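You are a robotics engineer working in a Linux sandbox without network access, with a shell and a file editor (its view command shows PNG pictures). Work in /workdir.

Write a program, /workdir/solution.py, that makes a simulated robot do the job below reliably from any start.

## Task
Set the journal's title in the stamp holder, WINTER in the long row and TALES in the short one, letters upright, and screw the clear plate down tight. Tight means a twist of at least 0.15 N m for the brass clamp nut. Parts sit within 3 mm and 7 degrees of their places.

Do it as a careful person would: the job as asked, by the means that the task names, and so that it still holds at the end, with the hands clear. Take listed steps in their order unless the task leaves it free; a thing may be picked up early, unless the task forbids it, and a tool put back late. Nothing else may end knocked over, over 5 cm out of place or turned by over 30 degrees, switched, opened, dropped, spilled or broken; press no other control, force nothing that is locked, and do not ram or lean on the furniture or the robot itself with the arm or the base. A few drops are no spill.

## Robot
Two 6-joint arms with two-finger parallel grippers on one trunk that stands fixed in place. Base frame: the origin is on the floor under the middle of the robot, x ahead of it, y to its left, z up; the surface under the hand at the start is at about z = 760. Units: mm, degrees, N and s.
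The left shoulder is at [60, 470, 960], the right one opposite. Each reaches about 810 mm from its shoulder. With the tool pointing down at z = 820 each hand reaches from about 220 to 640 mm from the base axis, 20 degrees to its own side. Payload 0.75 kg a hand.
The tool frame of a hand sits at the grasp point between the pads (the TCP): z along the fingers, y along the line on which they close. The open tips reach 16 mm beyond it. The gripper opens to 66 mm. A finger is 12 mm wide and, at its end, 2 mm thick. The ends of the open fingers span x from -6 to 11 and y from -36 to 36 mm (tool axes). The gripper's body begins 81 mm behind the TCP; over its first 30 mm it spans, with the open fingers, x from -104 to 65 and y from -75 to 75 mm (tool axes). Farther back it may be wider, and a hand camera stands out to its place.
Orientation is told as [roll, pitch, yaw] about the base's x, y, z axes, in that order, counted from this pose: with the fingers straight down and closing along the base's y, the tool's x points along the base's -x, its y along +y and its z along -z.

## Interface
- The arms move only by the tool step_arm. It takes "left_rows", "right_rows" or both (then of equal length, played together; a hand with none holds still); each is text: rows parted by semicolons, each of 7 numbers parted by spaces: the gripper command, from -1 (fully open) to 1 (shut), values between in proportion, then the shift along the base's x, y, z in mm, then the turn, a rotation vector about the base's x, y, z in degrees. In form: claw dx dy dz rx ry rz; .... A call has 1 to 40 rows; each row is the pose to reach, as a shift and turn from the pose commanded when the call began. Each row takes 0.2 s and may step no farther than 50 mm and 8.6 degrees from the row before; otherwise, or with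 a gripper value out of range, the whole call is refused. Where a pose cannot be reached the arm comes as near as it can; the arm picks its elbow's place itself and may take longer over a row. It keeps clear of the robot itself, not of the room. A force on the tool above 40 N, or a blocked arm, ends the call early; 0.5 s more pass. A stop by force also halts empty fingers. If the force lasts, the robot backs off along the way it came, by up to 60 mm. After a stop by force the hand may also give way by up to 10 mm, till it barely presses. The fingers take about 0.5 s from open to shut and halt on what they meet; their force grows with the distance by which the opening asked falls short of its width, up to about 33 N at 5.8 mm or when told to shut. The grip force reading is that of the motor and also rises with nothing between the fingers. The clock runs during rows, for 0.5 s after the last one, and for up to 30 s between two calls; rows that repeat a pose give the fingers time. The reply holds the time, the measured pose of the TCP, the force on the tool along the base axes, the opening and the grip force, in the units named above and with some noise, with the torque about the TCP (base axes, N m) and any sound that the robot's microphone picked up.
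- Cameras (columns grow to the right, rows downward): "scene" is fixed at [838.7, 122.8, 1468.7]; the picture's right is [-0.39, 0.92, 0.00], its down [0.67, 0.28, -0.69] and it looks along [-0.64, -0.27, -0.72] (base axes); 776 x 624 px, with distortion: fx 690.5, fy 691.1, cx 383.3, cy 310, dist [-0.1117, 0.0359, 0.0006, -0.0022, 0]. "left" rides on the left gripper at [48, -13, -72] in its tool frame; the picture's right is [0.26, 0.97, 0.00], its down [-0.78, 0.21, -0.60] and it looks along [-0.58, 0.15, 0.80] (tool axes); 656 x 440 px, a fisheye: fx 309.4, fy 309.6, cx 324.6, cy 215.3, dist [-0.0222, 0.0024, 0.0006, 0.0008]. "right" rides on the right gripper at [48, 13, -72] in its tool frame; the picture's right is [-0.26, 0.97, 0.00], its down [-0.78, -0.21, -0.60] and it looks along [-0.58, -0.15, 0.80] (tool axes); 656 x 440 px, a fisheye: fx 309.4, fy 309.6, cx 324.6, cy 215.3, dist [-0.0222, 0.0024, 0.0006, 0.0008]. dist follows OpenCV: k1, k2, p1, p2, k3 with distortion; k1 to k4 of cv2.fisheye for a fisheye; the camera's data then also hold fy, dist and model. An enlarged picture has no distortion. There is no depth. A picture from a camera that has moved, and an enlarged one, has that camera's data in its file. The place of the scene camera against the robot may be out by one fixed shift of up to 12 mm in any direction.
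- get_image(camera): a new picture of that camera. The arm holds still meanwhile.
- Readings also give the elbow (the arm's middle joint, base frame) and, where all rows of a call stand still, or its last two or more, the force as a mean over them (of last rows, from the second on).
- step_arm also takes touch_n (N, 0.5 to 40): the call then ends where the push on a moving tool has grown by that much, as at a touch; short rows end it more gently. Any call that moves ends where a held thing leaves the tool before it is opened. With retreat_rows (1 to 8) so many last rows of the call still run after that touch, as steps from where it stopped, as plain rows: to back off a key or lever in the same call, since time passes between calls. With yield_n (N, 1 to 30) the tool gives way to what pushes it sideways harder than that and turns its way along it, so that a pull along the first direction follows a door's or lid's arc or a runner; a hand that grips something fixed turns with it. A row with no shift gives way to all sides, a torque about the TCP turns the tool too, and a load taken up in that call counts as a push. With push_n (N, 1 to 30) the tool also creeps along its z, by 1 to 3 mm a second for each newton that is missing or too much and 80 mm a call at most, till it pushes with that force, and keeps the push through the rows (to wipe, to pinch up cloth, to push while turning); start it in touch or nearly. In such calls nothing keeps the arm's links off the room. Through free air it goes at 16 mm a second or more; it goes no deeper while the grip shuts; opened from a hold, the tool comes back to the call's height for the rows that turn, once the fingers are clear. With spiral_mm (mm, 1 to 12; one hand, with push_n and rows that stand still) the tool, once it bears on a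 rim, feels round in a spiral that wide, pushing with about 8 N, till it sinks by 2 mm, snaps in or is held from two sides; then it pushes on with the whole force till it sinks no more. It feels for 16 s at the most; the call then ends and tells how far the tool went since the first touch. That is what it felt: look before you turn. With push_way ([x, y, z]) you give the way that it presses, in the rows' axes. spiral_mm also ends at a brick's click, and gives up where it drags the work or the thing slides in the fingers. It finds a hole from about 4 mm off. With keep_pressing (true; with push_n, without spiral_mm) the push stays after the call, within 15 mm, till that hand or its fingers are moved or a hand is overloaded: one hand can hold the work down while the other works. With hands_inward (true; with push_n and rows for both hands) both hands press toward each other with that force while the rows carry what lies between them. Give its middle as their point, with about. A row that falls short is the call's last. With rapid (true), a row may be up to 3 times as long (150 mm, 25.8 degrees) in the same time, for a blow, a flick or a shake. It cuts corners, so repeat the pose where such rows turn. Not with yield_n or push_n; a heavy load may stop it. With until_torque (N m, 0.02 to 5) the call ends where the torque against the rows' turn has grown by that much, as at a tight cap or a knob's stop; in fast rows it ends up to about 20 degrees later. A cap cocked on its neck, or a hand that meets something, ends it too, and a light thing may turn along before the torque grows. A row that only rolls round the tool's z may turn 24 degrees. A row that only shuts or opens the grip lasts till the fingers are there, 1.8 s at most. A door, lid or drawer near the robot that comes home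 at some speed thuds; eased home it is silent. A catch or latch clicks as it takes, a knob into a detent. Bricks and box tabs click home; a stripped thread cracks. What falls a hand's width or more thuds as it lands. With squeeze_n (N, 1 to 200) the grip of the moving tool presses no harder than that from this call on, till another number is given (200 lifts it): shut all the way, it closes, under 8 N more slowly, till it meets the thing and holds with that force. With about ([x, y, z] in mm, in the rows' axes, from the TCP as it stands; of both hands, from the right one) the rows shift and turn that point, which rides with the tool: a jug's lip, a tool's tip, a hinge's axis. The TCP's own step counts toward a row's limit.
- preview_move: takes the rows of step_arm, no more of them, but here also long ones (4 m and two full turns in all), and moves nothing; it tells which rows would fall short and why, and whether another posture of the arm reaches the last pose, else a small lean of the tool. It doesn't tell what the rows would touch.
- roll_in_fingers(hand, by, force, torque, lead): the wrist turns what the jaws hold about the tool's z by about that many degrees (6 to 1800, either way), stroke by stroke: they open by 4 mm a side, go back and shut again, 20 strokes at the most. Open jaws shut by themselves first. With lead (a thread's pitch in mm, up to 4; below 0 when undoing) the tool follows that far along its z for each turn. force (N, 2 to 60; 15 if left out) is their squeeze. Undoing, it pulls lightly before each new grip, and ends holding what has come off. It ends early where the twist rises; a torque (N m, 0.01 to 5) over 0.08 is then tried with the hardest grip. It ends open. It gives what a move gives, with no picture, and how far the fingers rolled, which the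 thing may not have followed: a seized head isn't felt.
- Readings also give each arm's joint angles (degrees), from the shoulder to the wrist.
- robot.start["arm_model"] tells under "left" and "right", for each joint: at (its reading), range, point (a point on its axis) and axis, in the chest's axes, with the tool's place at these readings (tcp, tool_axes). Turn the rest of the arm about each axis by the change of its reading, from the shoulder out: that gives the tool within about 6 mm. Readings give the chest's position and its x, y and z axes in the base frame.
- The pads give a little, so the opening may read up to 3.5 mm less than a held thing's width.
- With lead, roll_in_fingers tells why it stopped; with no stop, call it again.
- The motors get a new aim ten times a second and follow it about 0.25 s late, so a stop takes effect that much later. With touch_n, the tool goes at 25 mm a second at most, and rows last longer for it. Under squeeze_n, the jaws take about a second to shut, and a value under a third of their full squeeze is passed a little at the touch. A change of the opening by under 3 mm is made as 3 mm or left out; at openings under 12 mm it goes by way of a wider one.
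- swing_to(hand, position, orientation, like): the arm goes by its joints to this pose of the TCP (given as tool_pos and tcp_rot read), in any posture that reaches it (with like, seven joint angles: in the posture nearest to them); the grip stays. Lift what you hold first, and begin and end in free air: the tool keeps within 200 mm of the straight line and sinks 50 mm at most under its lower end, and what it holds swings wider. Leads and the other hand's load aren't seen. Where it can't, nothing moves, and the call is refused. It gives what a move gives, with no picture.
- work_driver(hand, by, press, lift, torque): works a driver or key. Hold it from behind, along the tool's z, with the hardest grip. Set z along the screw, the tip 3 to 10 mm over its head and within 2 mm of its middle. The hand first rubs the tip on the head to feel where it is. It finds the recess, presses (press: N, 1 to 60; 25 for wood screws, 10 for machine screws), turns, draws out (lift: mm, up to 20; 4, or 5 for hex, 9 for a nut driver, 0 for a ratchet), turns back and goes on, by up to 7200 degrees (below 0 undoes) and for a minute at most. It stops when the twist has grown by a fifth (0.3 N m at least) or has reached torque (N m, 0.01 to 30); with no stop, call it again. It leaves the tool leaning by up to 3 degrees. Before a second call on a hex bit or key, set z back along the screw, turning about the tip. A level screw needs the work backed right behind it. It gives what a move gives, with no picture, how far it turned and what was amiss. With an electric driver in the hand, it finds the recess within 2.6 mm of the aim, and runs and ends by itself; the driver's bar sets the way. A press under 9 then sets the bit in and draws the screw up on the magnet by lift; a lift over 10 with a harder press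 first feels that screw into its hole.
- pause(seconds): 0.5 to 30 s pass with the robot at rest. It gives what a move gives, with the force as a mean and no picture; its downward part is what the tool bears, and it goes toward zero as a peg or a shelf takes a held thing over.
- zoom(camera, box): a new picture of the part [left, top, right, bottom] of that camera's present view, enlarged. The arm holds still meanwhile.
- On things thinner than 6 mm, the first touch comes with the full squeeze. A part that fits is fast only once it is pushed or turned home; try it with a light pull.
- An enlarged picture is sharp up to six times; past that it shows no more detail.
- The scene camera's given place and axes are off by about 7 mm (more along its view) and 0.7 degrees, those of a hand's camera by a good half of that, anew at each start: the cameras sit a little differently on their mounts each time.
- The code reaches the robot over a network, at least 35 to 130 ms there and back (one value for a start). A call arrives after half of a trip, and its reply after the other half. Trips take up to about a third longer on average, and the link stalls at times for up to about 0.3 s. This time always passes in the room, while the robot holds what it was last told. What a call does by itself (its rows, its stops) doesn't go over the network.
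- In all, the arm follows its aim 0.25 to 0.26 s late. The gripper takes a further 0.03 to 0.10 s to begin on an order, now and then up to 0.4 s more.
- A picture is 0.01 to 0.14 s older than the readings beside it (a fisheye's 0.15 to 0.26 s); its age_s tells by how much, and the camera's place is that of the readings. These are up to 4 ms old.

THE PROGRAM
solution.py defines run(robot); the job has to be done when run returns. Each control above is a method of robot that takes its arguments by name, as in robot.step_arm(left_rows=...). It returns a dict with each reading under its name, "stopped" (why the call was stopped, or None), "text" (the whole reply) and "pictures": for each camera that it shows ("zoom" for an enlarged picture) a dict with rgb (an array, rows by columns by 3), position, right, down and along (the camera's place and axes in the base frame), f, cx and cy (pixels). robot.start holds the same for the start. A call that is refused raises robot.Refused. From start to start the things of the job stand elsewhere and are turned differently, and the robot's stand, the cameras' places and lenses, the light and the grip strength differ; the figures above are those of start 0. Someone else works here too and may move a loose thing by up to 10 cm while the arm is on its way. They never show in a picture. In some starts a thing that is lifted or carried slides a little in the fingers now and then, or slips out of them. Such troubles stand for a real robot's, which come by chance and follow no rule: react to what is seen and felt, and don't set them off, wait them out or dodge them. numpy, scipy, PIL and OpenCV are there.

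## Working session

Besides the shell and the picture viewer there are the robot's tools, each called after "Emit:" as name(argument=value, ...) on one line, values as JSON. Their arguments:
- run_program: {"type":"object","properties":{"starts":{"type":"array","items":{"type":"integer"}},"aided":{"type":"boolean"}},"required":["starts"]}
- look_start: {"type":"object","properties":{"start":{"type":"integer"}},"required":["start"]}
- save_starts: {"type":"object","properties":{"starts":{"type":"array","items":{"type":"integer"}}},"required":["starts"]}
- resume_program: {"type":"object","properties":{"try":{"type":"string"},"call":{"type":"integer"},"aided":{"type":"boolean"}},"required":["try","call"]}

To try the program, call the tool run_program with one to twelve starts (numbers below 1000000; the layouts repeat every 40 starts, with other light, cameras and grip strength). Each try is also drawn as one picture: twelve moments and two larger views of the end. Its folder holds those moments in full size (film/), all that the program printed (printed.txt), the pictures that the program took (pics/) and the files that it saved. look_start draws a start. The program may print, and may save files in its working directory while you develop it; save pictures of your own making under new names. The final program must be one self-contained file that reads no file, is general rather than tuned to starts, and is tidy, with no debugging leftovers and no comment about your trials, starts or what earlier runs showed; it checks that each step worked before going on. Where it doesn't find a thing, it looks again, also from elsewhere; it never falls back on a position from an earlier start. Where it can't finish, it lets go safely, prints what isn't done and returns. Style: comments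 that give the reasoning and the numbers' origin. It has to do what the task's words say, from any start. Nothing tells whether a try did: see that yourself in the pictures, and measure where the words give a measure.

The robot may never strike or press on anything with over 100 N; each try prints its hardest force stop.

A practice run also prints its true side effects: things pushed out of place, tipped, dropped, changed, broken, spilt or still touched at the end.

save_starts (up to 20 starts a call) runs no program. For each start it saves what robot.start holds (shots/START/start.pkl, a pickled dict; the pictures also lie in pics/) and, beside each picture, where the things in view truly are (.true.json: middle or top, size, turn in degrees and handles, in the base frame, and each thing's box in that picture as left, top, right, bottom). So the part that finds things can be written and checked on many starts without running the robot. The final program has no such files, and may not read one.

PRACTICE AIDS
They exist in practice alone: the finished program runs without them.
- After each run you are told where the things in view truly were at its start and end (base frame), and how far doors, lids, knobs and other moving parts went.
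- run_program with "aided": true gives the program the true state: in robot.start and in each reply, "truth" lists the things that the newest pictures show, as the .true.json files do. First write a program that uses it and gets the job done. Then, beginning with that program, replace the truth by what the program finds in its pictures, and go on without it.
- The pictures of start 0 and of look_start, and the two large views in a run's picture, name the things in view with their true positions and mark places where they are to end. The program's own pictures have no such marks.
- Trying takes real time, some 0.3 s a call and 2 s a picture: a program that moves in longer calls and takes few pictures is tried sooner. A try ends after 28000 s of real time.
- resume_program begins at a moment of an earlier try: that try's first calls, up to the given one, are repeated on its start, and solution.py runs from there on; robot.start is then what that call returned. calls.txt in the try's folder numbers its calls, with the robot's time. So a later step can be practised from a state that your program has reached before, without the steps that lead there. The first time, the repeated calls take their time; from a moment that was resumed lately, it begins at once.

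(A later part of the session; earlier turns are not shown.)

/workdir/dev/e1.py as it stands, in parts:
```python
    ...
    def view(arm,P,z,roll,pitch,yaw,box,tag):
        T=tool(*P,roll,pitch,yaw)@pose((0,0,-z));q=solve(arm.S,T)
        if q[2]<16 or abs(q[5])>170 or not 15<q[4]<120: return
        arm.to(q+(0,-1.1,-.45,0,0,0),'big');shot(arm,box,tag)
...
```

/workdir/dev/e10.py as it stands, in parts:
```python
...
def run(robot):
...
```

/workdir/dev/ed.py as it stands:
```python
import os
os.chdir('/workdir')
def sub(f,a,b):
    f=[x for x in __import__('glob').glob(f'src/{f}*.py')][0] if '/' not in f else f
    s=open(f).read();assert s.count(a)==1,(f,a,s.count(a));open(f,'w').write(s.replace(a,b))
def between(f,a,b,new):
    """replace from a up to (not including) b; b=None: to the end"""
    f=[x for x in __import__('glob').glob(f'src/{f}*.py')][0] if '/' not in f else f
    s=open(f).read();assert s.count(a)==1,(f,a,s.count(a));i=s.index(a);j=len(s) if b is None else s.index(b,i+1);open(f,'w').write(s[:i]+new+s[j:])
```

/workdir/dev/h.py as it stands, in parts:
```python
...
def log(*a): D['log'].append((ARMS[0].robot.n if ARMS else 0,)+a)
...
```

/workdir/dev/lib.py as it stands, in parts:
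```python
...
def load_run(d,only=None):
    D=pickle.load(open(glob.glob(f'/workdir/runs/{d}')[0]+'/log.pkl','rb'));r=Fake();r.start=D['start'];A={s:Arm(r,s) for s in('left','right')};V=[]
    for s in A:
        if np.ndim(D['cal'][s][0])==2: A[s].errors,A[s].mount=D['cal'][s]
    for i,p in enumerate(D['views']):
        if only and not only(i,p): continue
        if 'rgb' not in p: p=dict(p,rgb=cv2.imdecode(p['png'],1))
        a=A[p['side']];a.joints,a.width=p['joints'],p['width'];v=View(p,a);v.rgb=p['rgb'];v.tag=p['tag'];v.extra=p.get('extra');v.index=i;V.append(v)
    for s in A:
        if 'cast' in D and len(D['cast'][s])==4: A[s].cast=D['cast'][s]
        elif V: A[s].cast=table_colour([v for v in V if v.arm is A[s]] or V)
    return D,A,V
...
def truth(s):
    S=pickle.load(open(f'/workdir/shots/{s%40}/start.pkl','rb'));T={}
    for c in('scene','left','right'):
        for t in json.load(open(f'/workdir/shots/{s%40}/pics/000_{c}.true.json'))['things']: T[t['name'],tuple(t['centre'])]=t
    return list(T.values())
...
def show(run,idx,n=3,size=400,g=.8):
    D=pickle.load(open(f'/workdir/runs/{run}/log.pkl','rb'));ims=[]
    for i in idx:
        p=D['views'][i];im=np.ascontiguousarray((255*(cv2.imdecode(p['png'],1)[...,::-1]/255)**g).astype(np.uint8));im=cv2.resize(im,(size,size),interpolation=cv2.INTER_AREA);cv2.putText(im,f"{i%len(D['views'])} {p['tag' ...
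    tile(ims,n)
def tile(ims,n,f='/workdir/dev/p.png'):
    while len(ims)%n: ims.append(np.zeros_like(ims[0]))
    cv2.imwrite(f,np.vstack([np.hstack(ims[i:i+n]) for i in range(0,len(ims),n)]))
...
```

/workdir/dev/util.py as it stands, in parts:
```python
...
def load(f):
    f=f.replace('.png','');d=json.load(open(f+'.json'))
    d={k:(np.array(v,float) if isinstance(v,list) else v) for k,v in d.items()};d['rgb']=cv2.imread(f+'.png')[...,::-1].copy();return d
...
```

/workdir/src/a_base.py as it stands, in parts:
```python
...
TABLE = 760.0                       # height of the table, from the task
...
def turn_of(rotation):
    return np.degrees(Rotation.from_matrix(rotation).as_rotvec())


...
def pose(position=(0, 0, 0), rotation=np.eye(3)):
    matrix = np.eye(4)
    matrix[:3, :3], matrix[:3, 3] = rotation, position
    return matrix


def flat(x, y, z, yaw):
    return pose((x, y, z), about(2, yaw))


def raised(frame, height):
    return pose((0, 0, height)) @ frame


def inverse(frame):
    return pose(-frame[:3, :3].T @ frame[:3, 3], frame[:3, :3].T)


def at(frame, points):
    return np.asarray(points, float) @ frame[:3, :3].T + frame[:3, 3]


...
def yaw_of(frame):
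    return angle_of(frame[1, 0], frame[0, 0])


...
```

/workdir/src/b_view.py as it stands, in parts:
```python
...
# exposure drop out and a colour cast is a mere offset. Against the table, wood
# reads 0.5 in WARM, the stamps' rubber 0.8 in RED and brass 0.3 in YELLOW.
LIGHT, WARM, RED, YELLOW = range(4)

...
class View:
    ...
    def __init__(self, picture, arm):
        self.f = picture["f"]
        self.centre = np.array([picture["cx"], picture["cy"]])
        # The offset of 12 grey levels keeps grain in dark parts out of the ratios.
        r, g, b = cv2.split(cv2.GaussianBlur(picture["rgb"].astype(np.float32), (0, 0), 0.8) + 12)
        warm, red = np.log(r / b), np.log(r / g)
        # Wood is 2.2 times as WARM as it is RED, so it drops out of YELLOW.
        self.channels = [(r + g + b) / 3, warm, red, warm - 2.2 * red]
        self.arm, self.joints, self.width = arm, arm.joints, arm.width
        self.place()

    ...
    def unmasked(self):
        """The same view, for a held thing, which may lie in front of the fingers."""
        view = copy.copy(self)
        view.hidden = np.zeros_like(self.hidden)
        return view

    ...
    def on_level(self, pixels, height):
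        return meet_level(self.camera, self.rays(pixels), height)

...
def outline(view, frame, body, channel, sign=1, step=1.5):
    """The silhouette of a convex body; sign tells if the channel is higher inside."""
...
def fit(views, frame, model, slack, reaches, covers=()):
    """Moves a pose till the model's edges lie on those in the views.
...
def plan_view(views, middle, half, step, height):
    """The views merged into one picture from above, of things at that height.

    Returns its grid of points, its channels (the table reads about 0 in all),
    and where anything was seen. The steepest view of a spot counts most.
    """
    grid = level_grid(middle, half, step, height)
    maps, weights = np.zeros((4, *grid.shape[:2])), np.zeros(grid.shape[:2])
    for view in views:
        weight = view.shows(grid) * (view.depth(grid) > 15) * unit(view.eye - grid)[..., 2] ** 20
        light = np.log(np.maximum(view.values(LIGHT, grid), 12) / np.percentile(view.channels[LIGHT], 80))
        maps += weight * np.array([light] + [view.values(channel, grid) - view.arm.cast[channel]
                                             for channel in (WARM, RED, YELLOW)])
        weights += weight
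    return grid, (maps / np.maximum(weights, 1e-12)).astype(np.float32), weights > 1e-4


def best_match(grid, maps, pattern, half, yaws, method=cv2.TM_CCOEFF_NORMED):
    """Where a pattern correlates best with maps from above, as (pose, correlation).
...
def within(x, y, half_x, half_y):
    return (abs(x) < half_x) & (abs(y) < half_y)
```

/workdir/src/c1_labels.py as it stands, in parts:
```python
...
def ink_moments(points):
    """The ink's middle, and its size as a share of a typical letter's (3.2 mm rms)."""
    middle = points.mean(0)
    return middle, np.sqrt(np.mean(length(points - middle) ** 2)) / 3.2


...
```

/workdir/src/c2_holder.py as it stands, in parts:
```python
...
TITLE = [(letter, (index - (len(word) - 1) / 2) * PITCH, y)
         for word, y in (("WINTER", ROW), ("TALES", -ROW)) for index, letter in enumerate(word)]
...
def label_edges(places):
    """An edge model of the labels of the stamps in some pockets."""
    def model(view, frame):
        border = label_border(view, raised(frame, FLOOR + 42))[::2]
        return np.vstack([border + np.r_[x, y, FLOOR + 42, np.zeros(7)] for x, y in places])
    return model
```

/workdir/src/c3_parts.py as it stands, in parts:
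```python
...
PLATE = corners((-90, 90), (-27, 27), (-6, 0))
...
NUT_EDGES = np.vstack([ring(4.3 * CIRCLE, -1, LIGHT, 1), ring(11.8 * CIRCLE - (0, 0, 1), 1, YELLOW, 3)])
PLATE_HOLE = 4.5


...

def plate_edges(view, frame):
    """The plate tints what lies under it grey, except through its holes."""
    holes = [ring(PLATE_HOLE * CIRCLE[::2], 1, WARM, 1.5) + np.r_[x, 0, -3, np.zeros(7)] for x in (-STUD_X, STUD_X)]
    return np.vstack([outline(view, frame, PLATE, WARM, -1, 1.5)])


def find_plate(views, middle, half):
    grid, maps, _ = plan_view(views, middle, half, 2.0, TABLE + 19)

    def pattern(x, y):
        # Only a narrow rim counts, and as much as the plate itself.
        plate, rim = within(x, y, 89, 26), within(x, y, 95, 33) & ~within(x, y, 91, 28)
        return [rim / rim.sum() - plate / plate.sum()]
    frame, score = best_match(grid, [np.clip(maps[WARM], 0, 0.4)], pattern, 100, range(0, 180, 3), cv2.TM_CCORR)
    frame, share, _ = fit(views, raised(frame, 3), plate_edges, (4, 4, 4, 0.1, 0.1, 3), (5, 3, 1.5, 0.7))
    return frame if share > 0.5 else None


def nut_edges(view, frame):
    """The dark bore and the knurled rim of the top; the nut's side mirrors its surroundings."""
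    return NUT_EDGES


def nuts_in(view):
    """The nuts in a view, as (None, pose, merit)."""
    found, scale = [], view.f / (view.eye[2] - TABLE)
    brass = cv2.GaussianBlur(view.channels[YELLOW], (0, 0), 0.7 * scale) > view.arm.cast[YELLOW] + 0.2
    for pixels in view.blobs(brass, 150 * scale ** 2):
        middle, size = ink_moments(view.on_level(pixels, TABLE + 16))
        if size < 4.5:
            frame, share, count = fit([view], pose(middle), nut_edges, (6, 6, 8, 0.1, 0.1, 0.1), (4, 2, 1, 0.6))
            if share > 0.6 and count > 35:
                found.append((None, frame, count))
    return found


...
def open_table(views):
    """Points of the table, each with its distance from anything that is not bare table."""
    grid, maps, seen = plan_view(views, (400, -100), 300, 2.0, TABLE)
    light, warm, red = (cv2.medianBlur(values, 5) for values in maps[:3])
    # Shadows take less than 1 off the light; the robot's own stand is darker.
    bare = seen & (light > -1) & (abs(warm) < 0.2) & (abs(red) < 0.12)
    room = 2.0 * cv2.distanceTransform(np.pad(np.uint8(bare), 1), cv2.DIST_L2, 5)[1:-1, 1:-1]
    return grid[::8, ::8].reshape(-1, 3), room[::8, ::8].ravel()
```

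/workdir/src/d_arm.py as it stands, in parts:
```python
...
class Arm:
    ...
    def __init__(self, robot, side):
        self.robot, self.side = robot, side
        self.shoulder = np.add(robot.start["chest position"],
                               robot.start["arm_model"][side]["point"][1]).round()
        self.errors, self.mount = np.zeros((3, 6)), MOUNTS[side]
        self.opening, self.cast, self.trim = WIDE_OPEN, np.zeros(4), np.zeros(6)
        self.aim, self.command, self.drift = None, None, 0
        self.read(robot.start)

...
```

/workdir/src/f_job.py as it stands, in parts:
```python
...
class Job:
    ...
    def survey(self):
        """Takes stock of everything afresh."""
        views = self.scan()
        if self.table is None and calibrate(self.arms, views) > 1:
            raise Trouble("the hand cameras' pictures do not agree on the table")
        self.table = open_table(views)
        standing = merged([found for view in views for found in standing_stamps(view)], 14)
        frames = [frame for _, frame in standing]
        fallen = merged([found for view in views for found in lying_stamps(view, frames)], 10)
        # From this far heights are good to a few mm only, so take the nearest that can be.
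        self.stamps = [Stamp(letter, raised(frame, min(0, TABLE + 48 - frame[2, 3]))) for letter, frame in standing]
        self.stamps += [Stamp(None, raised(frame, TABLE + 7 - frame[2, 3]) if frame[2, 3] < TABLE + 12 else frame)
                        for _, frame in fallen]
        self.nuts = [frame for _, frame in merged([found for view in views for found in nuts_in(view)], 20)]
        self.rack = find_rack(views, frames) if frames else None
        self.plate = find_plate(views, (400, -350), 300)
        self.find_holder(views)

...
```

```bash
cd /workdir/dev; python3 - <<'E'
from lib import *
D=pickle.load(open('/workdir/runs/020_start4/log.pkl','rb'))
for l in D['log']: print(*[np.round(x,2) if isinstance(x,(float,list,np.ndarray)) else x for x in l if x is not None])
E
cat ../runs/020_start4/printed.txt | head
```

```text
576 t 0 160 -0.17 [-0.11  0.24  0.  ] [ 2.5  1.4 -2.5] [74.65  0.33 82.51] 22.0
579 seen [75.33  0.44 76.5 ] [-0.38  0.54  6.18] 0.82
584 t 1 -80.09 -0.31 [ 0.1  -0.13  0.02] [-4.4 -2.4  0.9] [76.7   0.34 82.38] 22.2
585 t 1 -0.09 -0.68 [-0.09  0.01  0.04] [-3.4 -1.7  3.9] [76.23 -1.16 82.14] 22.2
586 t 1 79.91 -0.46 [-0.15  0.28  0.09] [-3.7 -1.8 -1.4] [74.52 -1.27 82.04] 22.2
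587 t 1 159.91 -0.53 [-0.02  0.21 -0.02] [-1.7 -1.1 -0.8] [74.62 -0.28 81.85] 22.2
590 seen [75.52 -0.63 75.65] [-1.12  0.09  6.41] 0.79
595 t 2 -80.11 -0.35 [ 0.06 -0.08  0.03] [-2.5 -1.7  2.2] [77.91 -0.05 81.47] 22.4
596 t 2 -0.11 -0.75 [-0.09 -0.04  0.05] [-5.7 -2.9  4. ] [76.54 -1.86 81.42] 22.4
597 t 2 79.89 -0.32 [-0.2   0.43  0.09] [-2.3  0.3  0. ] [73.77 -1.57 81.27] 22.4
598 t 2 159.89 -0.56 [-0.19  0.05  0.12] [ 0.   0.3 -0.4] [74.17  0.61 81.3 ] 22.4
601 seen [75.88 -0.36 75.04] [-1.86  0.19  6.25] 0.76
606 t 3 -80.11 -0.27 [0.   0.23 0.03] [ 2.3 -0.2  0.6] [76.9  -0.08 78.75] 22.8
607 t 3 -0.11 -0.59 [ 0.01 -0.08  0.07] [-3.8 -2.3  0.1] [76.23 -1.18 78.63] 22.8
608 t 3 79.89 -0.69 [-0.16  0.3   0.05] [-1.   0.8  0.1] [74.91 -1.09 78.43] 22.8
609 t 3 159.89 -0.67 [-0.06  0.09  0.05] [ 1.4 -0.3  0.4] [75.1  -0.89 78.34] 22.8
612 seen [75.94 -1.3  73.64] [-1.15  0.21  5.  ] 0.74
617 t 4 -80.11 -0.4 [ 0.11 -0.14  0.09] [-3.4 -2.7  4.7] [78.3  -0.56 78.86] 22.4
618 t 4 -0.11 -0.76 [-0.1   0.17  0.07] [-2.2 -1.5  0.9] [76.42 -1.57 78.72] 22.4
619 t 4 79.89 -0.11 [-0.06  0.23  0.04] [-0.6 -0.1  1.2] [73.06 -1.48 78.75] 22.4
620 t 4 159.89 -0.7 [0.02 0.03 0.09] [-1.   0.  -0.1] [74.18 -0.69 78.26] 22.4
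623 seen [76.09 -2.39 72.52] [-2.63 -0.14  5.84] 0.71
628 t 5 -140.11 -0.59 [-0.06  0.1   0.03] [-2.8 -1.5 -0.2] [77.09  0.91 78.58] 21.9
629 t 5 -120.11 -0.58 [ 0.01 -0.02  0.07] [ 0.  -0.8  4.2] [78.3   0.42 78.57] 21.9
630 t 5 -100.11 -0.41 [ 0.2  -0.2  -0.02] [-5.7 -4.4  2.7] [79.32 -0.27 78.45] 21.9
631 t 5 -80.11 -0.64 [-0.09  0.49 -0.01] [-0.9 -3.3  6.3] [79.83 -0.46 78.34] 21.9
632 t 5 -60.11 -0.48 [-0.11  0.18  0.09] [-0.6 -1.9  4.5] [79.72 -0.66 78.35] 21.9
633 t 5 -40.11 -0.48 [-0.08  0.23  0.1 ] [-2.9 -3.8  2.9] [79.12 -1.36 78.34] 21.9
634 t 5 -20.11 -0.58 [-0.06  0.45  0.07] [-0.9 -1.7  3.1] [78.02 -1.47 78.44] 21.9
635 t 5 -0.11 -0.43 [ 0.01 -0.13  0.07] [-7.9 -3.7  0.5] [77.02 -2.17 78.23] 21.9
636 t 5 19.89 -0.56 [-0.24  0.32  0.07] [-3.4 -2.4  0.5] [75.91 -2.47 78.32] 21.9
637 t 5 39.89 -0.63 [-0.27  0.31  0.09] [-0.6 -1.1  0. ] [74.48 -2.08 78.44] 21.9
638 t 5 59.89 -0.55 [-0.13  0.    0.02] [-3.3 -1.3  0.1] [73.17 -1.59 78.36] 21.9
639 t 5 79.89 -0.53 [-0.08  0.02  0.04] [-5.7 -1.2  0.8] [72.67 -1.4  78.35] 21.9
640 t 5 99.89 -0.35 [-0.01  0.1   0.04] [-1.6 -0.3  0. ] [72.46 -1.29 78.26] 21.9
641 t 5 119.89 -0.46 [0.04 0.08 0.06] [-1.7  0.1 -0.6] [72.66 -1.09 78.26] 21.9
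642 t 5 139.89 -0.65 [0.1  0.17 0.  ] [-1.2  0.2 -0.4] [73.48 -0.8  78.25] 21.9
643 t 5 159.89 -0.64 [0.24 0.   0.01] [-2.6 -1.7 -0.1] [74.29 -0.4  78.15] 21.9
646 seen [76.81 -2.63 71.94] [-3.96 -0.09  6.12] 0.71
651 t 6 -140.11 -0.96 [-0.08 -0.31  0.05] [-5.1 -2.7  0.2] [77.38  1.21 77.89] 21.9
652 t 6 -120.11 -0.36 [ 0.23 -0.08  0.05] [-2.1 -3.5  6.5] [79.09  0.82 77.58] 21.9
653 t 6 -100.11 -0.66 [ 0.22 -0.14  0.04] [-5.9 -4.6  4.8] [79.71  0.03 77.76] 21.9
654 t 6 -80.11 -0.73 [-0.04  0.36  0.12] [-1.5 -3.   6.1] [80.71 -0.26 77.36] 21.9
655 t 6 -60.11 -0.71 [0.06 0.   0.08] [-2.9 -3.4  7.7] [80.82 -0.76 77.25] 21.9
656 t 6 -40.11 -0.57 [0.02 0.3  0.11] [-2.4 -3.4  4. ] [80.32 -0.87 77.25] 21.9
657 t 6 -20.11 -0.51 [-0.05  0.33  0.03] [-2.4 -3.   2.5] [79.23 -1.37 77.43] 21.9
658 t 6 -0.11 -0.26 [0.07 0.09 0.07] [-5.2 -3.  -0.1] [77.81 -1.67 77.44] 21.9
659 t 6 19.89 -0.52 [-0.1   0.12  0.07] [-5.9 -1.8  0.3] [76.41 -2.18 77.33] 21.9
660 t 6 39.89 -0.7 [-0.17  0.3   0.05] [-4.  -1.4  0.3] [74.77 -1.89 77.16] 21.9
661 t 6 59.89 -0.57 [-0.16  0.26  0.04] [-2.7 -0.2  0.1] [73.75 -1.59 77.07] 21.9
662 t 6 79.89 -0.61 [-0.07 -0.02  0.03] [-4.5  0.6 -0.7] [72.65 -1.5  77.06] 21.9
663 t 6 99.89 -0.41 [-0.03 -0.01  0.07] [-1.7  0.3 -0.7] [72.24 -1.4  76.97] 21.9
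664 t 6 119.89 -0.72 [ 0.   -0.07 -0.03] [-2.1  0.4  0.9] [72.35 -1.2  76.96] 21.9
665 t 6 139.89 -0.34 [0.02 0.01 0.02] [-1.5  1.3  0. ] [73.05 -1.   76.77] 21.9
666 t 6 159.89 -0.32 [ 0.19 -0.1  -0.01] [-3.9 -1.8  1.2] [74.15 -0.5  76.87] 21.9
669 seen [76.42 -1.21 68.77] [-2.46  0.81  8.21] 0.17
674 t 7 -140.11 -0.37 [ 0.11  0.21 -0.02] [ 2.6 -0.7  3.1] [77.57  0.7  75.78] 21.9
675 t 7 -120.11 -0.83 [ 0.22 -0.18 -0.01] [-1.7 -2.5  0.3] [79.09  0.31 75.67] 21.9
676 t 7 -100.11 -0.63 [ 0.25 -0.18  0.06] [-4.8 -4.5  0.4] [79.89  0.32 75.67] 21.9
677 t 7 -80.11 -0.62 [-0.09  0.39  0.06] [ 0.2 -3.3  3.2] [80.4   0.22 75.66] 21.9
678 t 7 -60.11 -0.59 [-0.1   0.32  0.06] [ 0.2 -1.8  2.7] [80.4  -0.37 75.55] 21.9
679 t 7 -40.11 -0.72 [-0.05  0.3   0.05] [-1.2 -3.6  4.8] [79.9  -0.48 75.56] 21.9
680 t 7 -20.11 -0.59 [-0.18  0.29  0.05] [-1.  -2.5  2. ] [79.   -1.08 75.65] 21.9
681 t 7 -0.11 -0.68 [0.16 0.03 0.04] [-5.4 -2.7 -0.4] [78.   -1.48 75.44] 21.9
682 t 7 19.89 -0.46 [ 0.01 -0.01  0.06] [-5.4 -3.4 -0.3] [76.59 -1.99 75.44] 21.9
683 t 7 39.89 -0.92 [-0.18  0.12  0.11] [-3.7 -1.8  0.3] [75.28 -2.09 75.44] 21.9
684 t 7 59.89 -0.87 [-0.19  0.3   0.1 ] [-1.7 -0.1  0. ] [74.26 -1.6  75.65] 21.9
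685 t 7 79.89 -0.68 [-0.04  0.06  0.09] [-0.3  1.6  0.1] [73.16 -1.61 75.45] 21.9
686 t 7 99.89 -0.93 [-0.12  0.32  0.07] [ 1.1  1.6 -0.8] [72.86 -1.71 75.35] 21.9
687 t 7 119.89 -0.68 [-0.1   0.29  0.1 ] [ 1.3  1.7 -0.2] [72.83 -1.4  75.37] 21.9
688 t 7 139.89 -0.46 [-0.09  0.2   0.1 ] [ 0.2 -0.1  0.2] [73.13 -1.3  75.27] 21.9
689 t 7 159.89 -0.77 [-0.12  0.37  0.06] [ 3.1  1.  -0.3] [74.26 -0.9  75.36] 21.9
692 seen [76.52 -2.18 65.3 ] [-2.5   0.49 10.16] 0.25
697 t 8 -140.11 -0.65 [ 0.25 -0.24  0.  ] [-2.9 -1.8  0. ] [77.87  1.5  76.09] 21.5
698 t 8 -120.11 -0.9 [ 0.09 -0.13  0.03] [ 0.2 -3.4  4.1] [79.48  0.91 75.58] 21.5
699 t 8 -100.11 -0.74 [ 0.16 -0.16  0.03] [-3.1 -4.1  2.2] [80.9   0.32 75.46] 21.3
700 t 8 -80.11 -1.08 [0.05 0.   0.08] [-5.  -5.3  6.4] [81.72 -0.57 75.34] 21.3
701 t 8 -60.11 -0.58 [0.04 0.11 0.09] [-2.2 -3.9  4.9] [81.71 -0.17 75.26] 21.3
702 t 8 -40.11 -0.77 [-0.02  0.19  0.09] [-2.4 -3.5  4.7] [81.01 -0.38 75.26] 21.3
703 t 8 -20.11 -0.51 [ 0.21 -0.1   0.06] [-6.7 -3.9  0.4] [79.91 -1.28 75.35] 21.3
704 t 8 -0.11 -0.65 [-0.12  0.29  0.04] [-0.7 -2.5  0.1] [78.4  -1.29 75.45] 21.3
705 t 8 19.89 -0.59 [-0.22  0.24  0.04] [-2.5 -0.7  0.3] [76.27 -1.79 75.25] 21.3
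706 t 8 39.89 -1.0 [-0.15  0.24  0.09] [-0.4 -0.4 -0.1] [74.66 -1.61 75.26] 21.3
707 t 8 59.89 -1.06 [-0.01  0.12  0.09] [-1.9 -0.6  0.1] [73.25 -1.71 75.16] 21.3
708 t 8 79.89 -1.03 [ 0.06 -0.11  0.06] [-2.7  0.5  0. ] [71.73 -1.71 75.37] 21.3
709 t 8 99.89 -0.52 [ 0.07 -0.13  0.09] [-2.3 -0.1 -0.3] [71.42 -1.71 75.06] 21.3
710 t 8 119.89 -0.78 [ 0.02 -0.08  0.06] [-2.6 -0.1  0.4] [71.32 -1.61 75.06] 21.3
711 t 8 139.89 -0.7 [ 0.04 -0.08  0.04] [-2.8  0.2 -0.8] [71.64 -1.42 75.06] 21.3
712 t 8 159.89 -0.75 [ 0.02 -0.08  0.01] [-0.8 -0.3  0. ] [72.63 -0.91 75.07] 21.3
715 seen [77.55 -5.82 56.77] [-6.51 -1.2  18.5 ] 0.18
720 t 9 -140.11 -0.93 [-0.27  0.06  0.12] [ 1.7 -2.2 -0.4] [77.96  1.09 74.38] 21.9
721 t 9 -120.11 -1.15 [ 0.23 -0.15  0.05] [-1.  -3.1  3.1] [79.9   0.6  74.26] 21.9
722 t 9 -100.11 -1.01 [-0.1   0.42  0.08] [ 0.8 -1.8  3.9] [81.31  0.41 74.36] 21.9
723 t 9 -80.11 -0.81 [0.05 0.01 0.08] [-3.5 -5.2  4.8] [81.81 -0.18 74.26] 21.9
724 t 9 -60.11 -0.74 [-0.01  0.16  0.13] [-1.9 -4.5  3.5] [81.79  0.02 74.17] 21.9
725 t 9 -40.11 -0.71 [-0.04  0.38  0.06] [-0.5 -2.4  4. ] [81.1  -0.38 73.96] 21.9
726 t 9 -20.11 -0.67 [0.09 0.15 0.06] [-5.1 -3.4  2.2] [79.89 -0.99 74.06] 21.9
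727 t 9 -0.11 -0.67 [-0.07  0.21  0.03] [-2.3 -2.6  0.1] [78.39 -1.2  73.95] 21.9
728 t 9 19.89 -0.82 [-0.13  0.21  0.09] [-6.8 -2.1 -1. ] [76.48 -1.8  74.15] 21.9
729 t 9 39.89 -0.99 [-0.24  0.29  0.12] [-2.5 -1.   0. ] [74.54 -1.91 73.96] 21.9
730 t 9 59.89 -0.75 [-0.19  0.27  0.06] [0.  0.6 0. ] [73.13 -1.92 73.87] 21.9
731 t 9 79.89 -0.72 [ 0.13 -0.2   0.13] [-5.8 -0.1 -0.2] [72.01 -2.21 73.87] 21.9
732 t 9 99.89 -0.81 [ 0.03 -0.07  0.06] [-3.   1.4 -0.3] [71.51 -2.12 73.87] 21.9
733 t 9 119.89 -0.97 [ 0.21 -0.32  0.02] [-3.2 -0.4 -0.7] [71.73 -2.02 73.75] 21.9
734 t 9 139.89 -0.76 [ 0.09 -0.31  0.  ] [-2.6  0.6 -0.4] [72.03 -1.82 73.76] 21.9
735 t 9 159.89 -0.91 [-0.02  0.03  0.08] [-0.8 -0.6  1.1] [73.14 -1.51 73.75] 21.9
738 seen [74.31  0.71 67.31] [1.06 0.98 6.54] 0.11
743 p -160.31 [-0.16  0.29  0.02]
744 p -160.31 [-0.15  0.23  0.01]
745 p -160.31 [-0.1   0.17 -0.01]
746 o -160.03 [ 0.15 -0.19 -0.02]
749 seen [75.18 -4.91 55.64] [-4.18 -0.44 17.44] 0.07
```

```bash
cd /workdir/dev; python3 - <<'E'
from lib import *
show('020_start4',range(12),6,300)
E
```

```text
(no output)
```

View /workdir/dev/p.png

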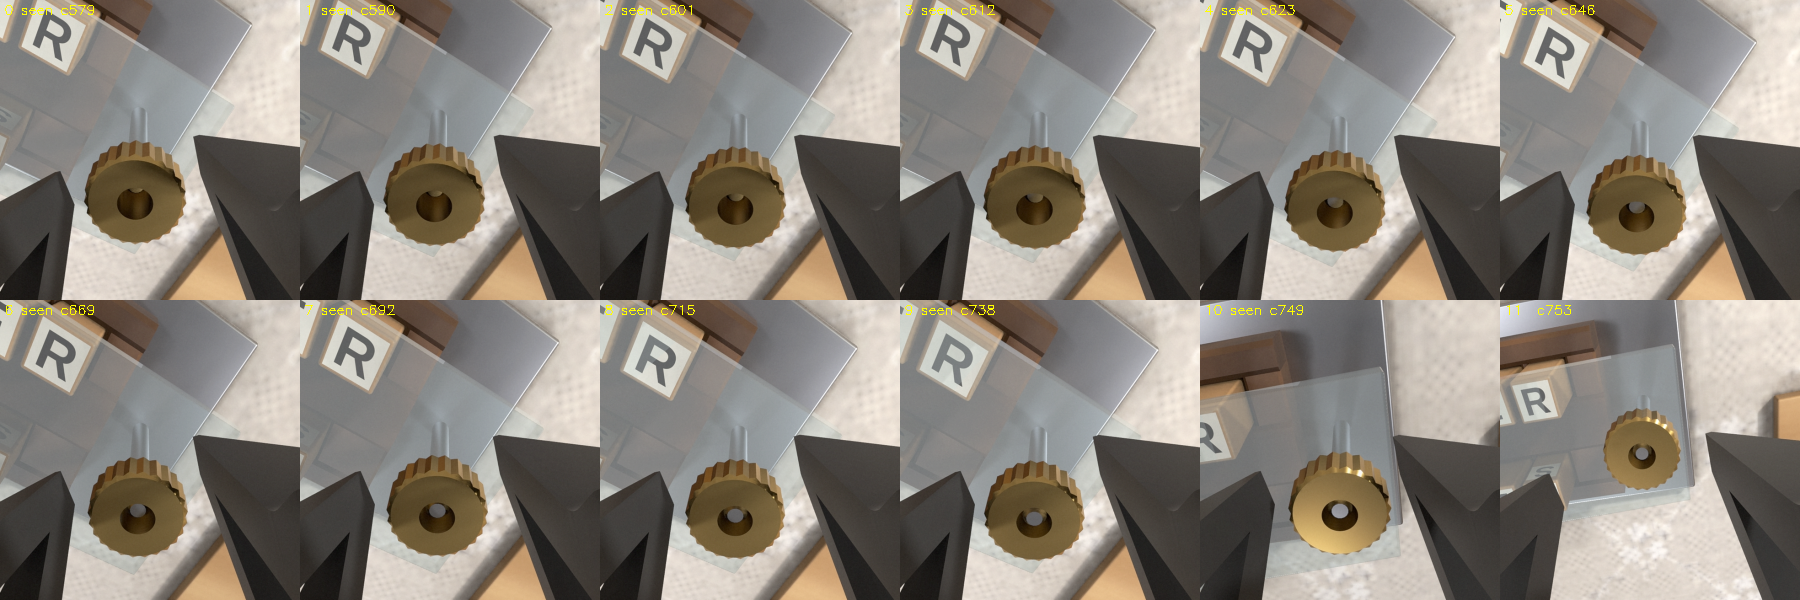

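```bash
cd /workdir/dev
cat > t_n.py <<'E'
from lib import *
ims=[]
for run,i0 in(('017_start4',59),('017_start1',None)):
    if i0 is None:
        D=pickle.load(open(f'/workdir/runs/{run}/log.pkl','rb'));i0=[i for i,p in enumerate(D['views']) if p['tag']=='plate_try'][0]
    D,A,V=load_run(run,lambda i,p:i-i0 in(1,8,9,12,13,15))
    for v in V:
        t=4*cv2.GaussianBlur(v.channels[RED]-v.arm.cast[RED],(0,0),2.2)
        ims.append(cv2.resize(np.clip(128+t*200,0,255).astype(np.uint8),(300,300),interpolation=cv2.INTER_AREA))
tile(ims,6)
E
python3 t_n.py
```

```text
(no output)
```

View /workdir/dev/p.png

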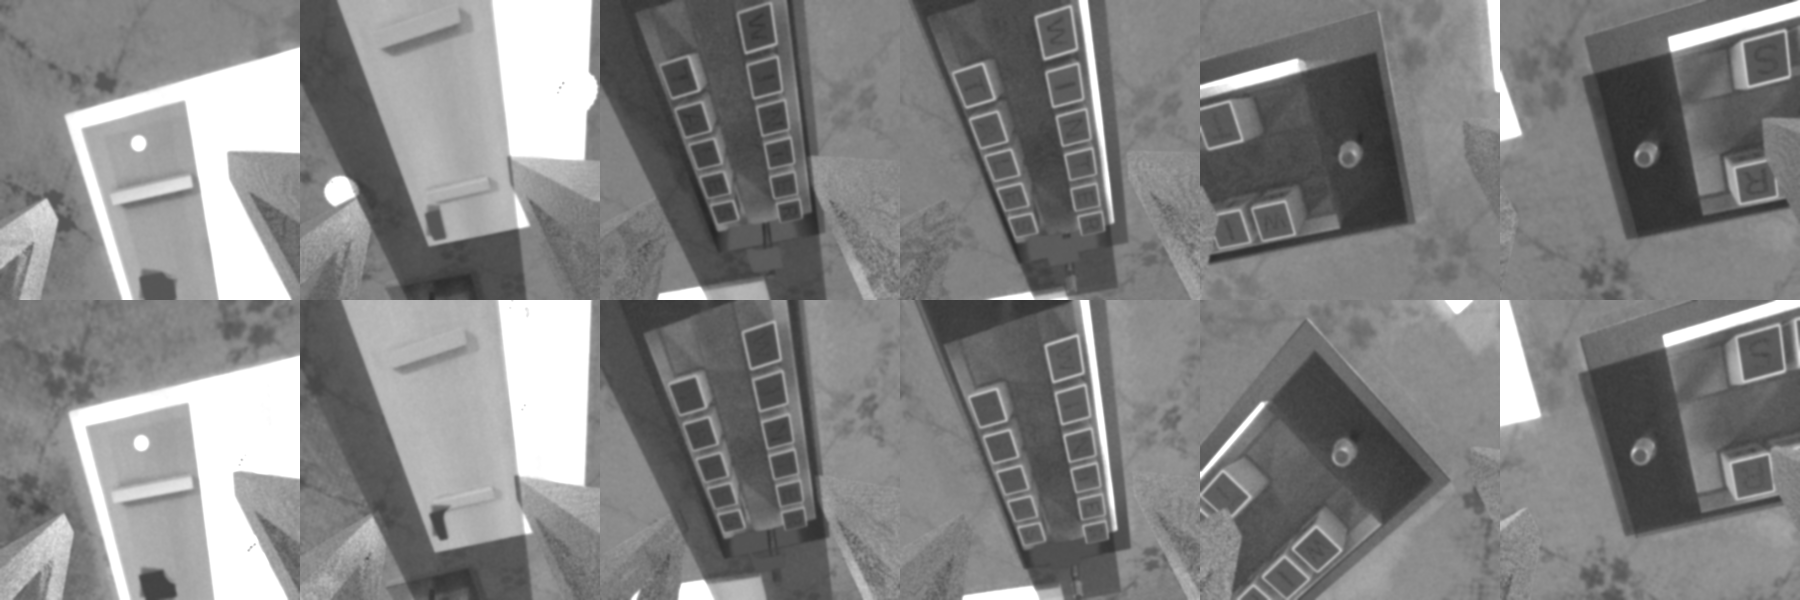

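```bash
cd /workdir/dev; python3 - <<'E'
from ed import *
sub('b_','''# reads 0.5 in WARM, the stamps' rubber 0.8 in RED and brass 0.3 in YELLOW.
LIGHT, WARM, RED, YELLOW = range(4)''','''# reads 0.5 in WARM, the stamps' rubber 0.8 in RED and brass 0.3 in YELLOW. TINT is
# RED smoothed and amplified, so that the clear plate takes 0.3 and more off it.
LIGHT, WARM, RED, YELLOW, TINT = range(5)''')
sub('b_','''warm - 2.2 * red]''','''warm - 2.2 * red,
                         4 * cv2.GaussianBlur(red, (0, 0), 2)]''')
sub('b_','np.zeros((4, *grid.shape[:2]))','np.zeros((3, *grid.shape[:2]))')
sub('b_','for channel in (WARM, RED, YELLOW)])','for channel in (WARM, RED)])')
sub('b_','Returns its grid of points, its channels (the table reads about 0 in all),','Returns its grid of points, its LIGHT, WARM and RED (0 on the table),')
sub('d_','WIDE_OPEN, np.zeros(4), np.zeros(6)','WIDE_OPEN, np.zeros(5), np.zeros(6)')
sub('c3','PLATE_HOLE = 4.5\n','')
sub('c3','for values in maps[:3])','for values in maps)')
between('c3','def plate_edges(view, frame):','def nut_edges','''def plate_edges(view, frame):
    return outline(view, frame, PLATE, TINT, -1, 2)


def find_plate(views):
    """The plate, on the ribs of its board or flat on the table, by the step in tint round it."""
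    def pattern(x, y):
        return np.gradient(cv2.GaussianBlur(np.float32(~within(x, y, 90, 27)), (0, 0), 0.8))

    fits = []
    for height in (TABLE + 19, TABLE + 3):
        grid, maps, _ = plan_view(views, (400, -300), 330, 2.0, height)
        # Stronger steps count no more than the plate's own, of 0.03 a cell.
        slopes = np.clip(np.gradient(maps[RED]), -0.03, 0.03)
        frame, _ = best_match(grid, slopes, pattern, 96, range(0, 180, 2), cv2.TM_CCORR)
        fits.append(fit(views, raised(frame, 3), plate_edges, (4, 4, 4, 0.1, 0.1, 3), (5, 3, 1.5, 0.7)))
    frame, share, _ = max(fits, key=lambda result: result[1])
    return frame if share > 0.5 else None


''')
between('c3','''        middle, size = ink_moments(view.on_level(pixels, TABLE + 16))''','    return found','''        # The top's size tells roughly how far away it is: it measures 2.7 in truth.
        middle, size = ink_moments(view.on_level(pixels, TABLE + 16))
        for distance in (2.7 / size, 1):
            guess = pose(view.eye + (middle - view.eye) * distance)
            frame, share, count = fit([view], guess, nut_edges, (6, 6, 8, 0.1, 0.1, 0.1), (4, 2, 1, 0.6))
            if share > 0.55 and count > 35:
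                found.append((None, frame, count))
                break
''')
sub('f_','find_plate(views, (400, -350), 300)','find_plate(views)')
sub('dev/lib.py',"len(D['cast'][s])==4: A[s].cast=D['cast'][s]","len(D['cast'][s])>=4: A[s].cast=np.r_[D['cast'][s][:4],4*D['cast'][s][2]]")
E
cat > t_n.py <<'E'
from lib import *
import time
for run in('017_start4','017_start1','017_start0','017_start3'):
    D,A,V=load_run(run,lambda i,p:p['tag']=='scan');s=int(run.split('start')[1]);t=time.time()
    P=find_plate(V);print(run,P[:3,3],round(yaw_of(P),1),[t['centre'] for t in truth(s) if 'plate' in t['name']],round(time.time()-t),fit(V,P,plate_edges,[1]*6,[1])[1:])
    print([(v.index,f[:3,3].round(),n) for v in V for _,f,n in nuts_in(v)])
H=pickle.load(open('/workdir/runs/017_start4/log.pkl','rb'))['snaps']['end']['job']['holder']
pl=[(x,y) for _,x,y in TITLE]
for run,idx in(('017_start4',range(68,76)),('019_start4',(2,3,4,9,12,13)),('020_start4',(0,5,6,7,8,9,10,11))):
    D,A,V=load_run(run,lambda i,p:i in idx)
    for v in V:
        f,sh,n=fit([v],H@flat(1.5,-1.5,0,1),label_edges(pl),(3,3,1,.01,.01,2),(3,2,1,.5));d=inverse(H)@f
        g,sh2,n2=fit([v],H@pose((2,-2,56)),plate_edges,(4,4,4,1,1,3),(5,3,1.5,.7));e=inverse(H)@g
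        print(run,v.index,d[:3,3],round(yaw_of(d),2),round(sh,2),n,'| plate',e[:3,3],turn_of(e[:3,:3]),round(sh2,2),n2,'| nut',[(at(inverse(H),f[:3,3]),n) for _,f,n in nuts_in(v.unmasked())])
E
python3 t_n.py
```

```text
017_start4 [ 393.77 -477.24  780.95] 89.7 [[388.0, -475.0, 779.0]] 1 (np.float64(0.7086383601756955), np.int64(484))
[(7, array([ 312., -474.,  785.]), np.int64(67)), (8, array([ 312., -473.,  782.]), np.int64(71)), (14, array([ 480., -442.,  779.]), np.int64(64)), (15, array([ 482., -445.,  772.]), np.int64(72)), (15, array([ 311., -473.,  780.]), np.int64(57)), (17, array([ 481., -446.,  772.]), np.int64(72))]
017_start1 [ 380.79 -357.81  783.1 ] 87.3 [[377.0, -360.0, 779.0]] 1 (np.float64(0.6233183856502242), np.int64(417))
[(7, array([ 319., -407.,  784.]), np.int64(54)), (8, array([ 321., -354.,  782.]), np.int64(72)), (8, array([ 319., -405.,  783.]), np.int64(71)), (14, array([ 321., -354.,  781.]), np.int64(59)), (15, array([ 324., -408.,  792.]), np.int64(53))]
017_start0 [ 406.45 -354.64  782.43] 93.9 [[406.0, -358.0, 779.0]] 1 (np.float64(0.7841614906832298), np.int64(505))
[(7, array([ 333., -424.,  797.]), np.int64(47)), (8, array([ 325., -342.,  780.]), np.int64(72)), (8, array([ 338., -415.,  779.]), np.int64(63)), (14, array([ 323., -344.,  777.]), np.int64(57))]
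017_start3 [ 376.27 -480.47  783.11] 86.7 [[380.0, -477.0, 779.0]] 1 (np.float64(0.7887740029542097), np.int64(534))
[(7, array([ 310., -445.,  789.]), np.int64(70)), (8, array([ 311., -440.,  786.]), np.int64(68)), (15, array([ 471., -525.,  774.]), np.int64(72)), (16, array([ 471., -525.,  773.]), np.int64(69))]
017_start4 68 [-0.11 -0.13 -0.18] 0.01 0.7 354 | plate [ 0.31 -2.78 52.78] [ 0.03  0.25 -0.16] 0.22 38 | nut []
017_start4 69 [-0.29 -0.13  0.3 ] -0.09 0.67 338 | plate [ 1.97 -2.6  50.11] [ 0.11  0.33 -0.14] 0.19 30 | nut []
017_start4 70 [-0.67 -0.05 -0.02] -0.42 0.55 275 | plate [ 1.99  0.44 55.97] [0.02 0.01 0.14] 0.84 68 | nut []
017_start4 71 [-0.48  0.31  0.7 ] -0.23 0.67 337 | plate [ 1.9  -1.38 50.02] [ 0.28 -1.83  0.85] 0.46 77 | nut []
017_start4 72 [-0.54 -3.1   0.39] -0.52 0.5 56 | plate [-1.28 -5.72 51.76] [-0.1  -0.02 -5.1 ] 0.16 15 | nut []
017_start4 73 [-0.11 -0.35 -0.43] -0.46 0.78 131 | plate [-0.35  0.24 55.26] [0.02 0.07 0.05] 0.95 93 | nut []
017_start4 74 [-0.31 -0.47  0.12] 1.0 0.99 79 | plate [-0.86  0.48 55.57] [0.2  0.39 0.12] 0.99 85 | nut []
017_start4 75 [ 2.41 -0.89  0.41] 1.45 0.44 42 | plate [-0.76  0.31 55.26] [-0.14  0.3   0.02] 0.99 83 | nut []
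019_start4 2 [ 0.29 -0.46  0.3 ] 1.06 0.68 126 | plate [-0.88  0.44 55.77] [0.08 0.51 0.05] 0.75 71 | nut [(array([ 75.42,   0.14, 119.12]), np.int64(48))]
019_start4 3 [ 1.48 -0.87  0.22] 1.61 0.44 23 | plate [-4.06 -0.08 62.68] [-0.37 -0.33 -0.09] 0.57 39 | nut []
019_start4 4 [-0.39 -0.36  0.44] 0.86 0.86 44 | plate [-1.22  0.63 55.86] [ 0.01  0.37 -0.19] 0.78 40 | nut [(array([76.04,  0.76, 88.01]), np.int64(42))]
019_start4 9 [ 0.69 -0.94  0.29] 0.57 1.0 53 | plate [ 0.5   0.04 55.61] [-0.21  0.53 -0.52] 0.8 64 | nut [(array([76.  , -0.76, 71.95]), np.int64(65))]
019_start4 12 [ 0.68 -1.25 -0.24] 0.06 0.42 76 | plate [ 1.9  -0.33 55.41] [-0.01 -0.24 -0.55] 0.79 77 | nut [(array([-76.04,  -1.05, 120.79]), np.int64(58))]
019_start4 13 [ 0.65 -1.5  -0.43] 0.03 0.43 20 | plate [ 1.88 -0.45 55.23] [-0.01 -0.22 -0.61] 0.7 51 | nut [(array([-75.92,  -1.11, 121.13]), np.int64(52))]
020_start4 0 [-0.3  -0.47 -0.7 ] 0.69 0.83 50 | plate [ 1.83 -7.04 57.49] [-0.24 -0.05  6.76] 0.13 8 | nut [(array([75.34,  0.44, 76.49]), np.int64(59))]
020_start4 5 [ 0.94 -1.23 -0.78] -1.32 0.72 46 | plate [ 1.02 -1.21 55.09] [ 0.06  0.09 -1.35] 0.61 37 | nut [(array([76.93, -2.86, 71.53]), np.int64(54))]
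020_start4 6 [ 1.8   0.7  -0.47] -0.66 0.49 33 | plate [ 1.52 -1.69 55.1 ] [ 0.03  0.09 -1.45] 0.66 40 | nut [(array([77.25, -3.08, 71.23]), np.int64(58))]
020_start4 7 [ 1.8   1.02 -0.46] -0.69 0.5 31 | plate [ 1.6  -1.78 54.94] [ 0.17  0.25 -1.01] 0.63 37 | nut [(array([77.14, -3.37, 70.13]), np.int64(59))]
020_start4 8 [2.01 0.92 0.43] -1.21 0.44 28 | plate [ 1.91 -2.39 53.5 ] [ 0.45  0.55 -1.51] 0.63 39 | nut [(array([76.87, -4.48, 69.02]), np.int64(55))]
020_start4 9 [ 1.84  0.37 -0.37] -1.19 0.44 27 | plate [ 2.09 -2.97 52.04] [ 0.2   0.42 -1.59] 0.56 34 | nut [(array([77.04, -4.81, 68.74]), np.int64(55))]
020_start4 10 [ 1.13 -0.74 -0.  ] 0.7 0.48 10 | plate [ 2.05 -2.7  53.74] [ 0.27  1.04 -1.22] 0.66 46 | nut [(array([76.63, -3.15, 69.07]), np.int64(58))]
020_start4 11 [ 1.24 -0.33 -0.29] 0.27 0.55 41 | plate [ 2.94 -2.63 53.28] [ 0.15  0.58 -1.2 ] 0.72 61 | nut [(array([76.8 , -3.32, 69.24]), np.int64(57))]
```

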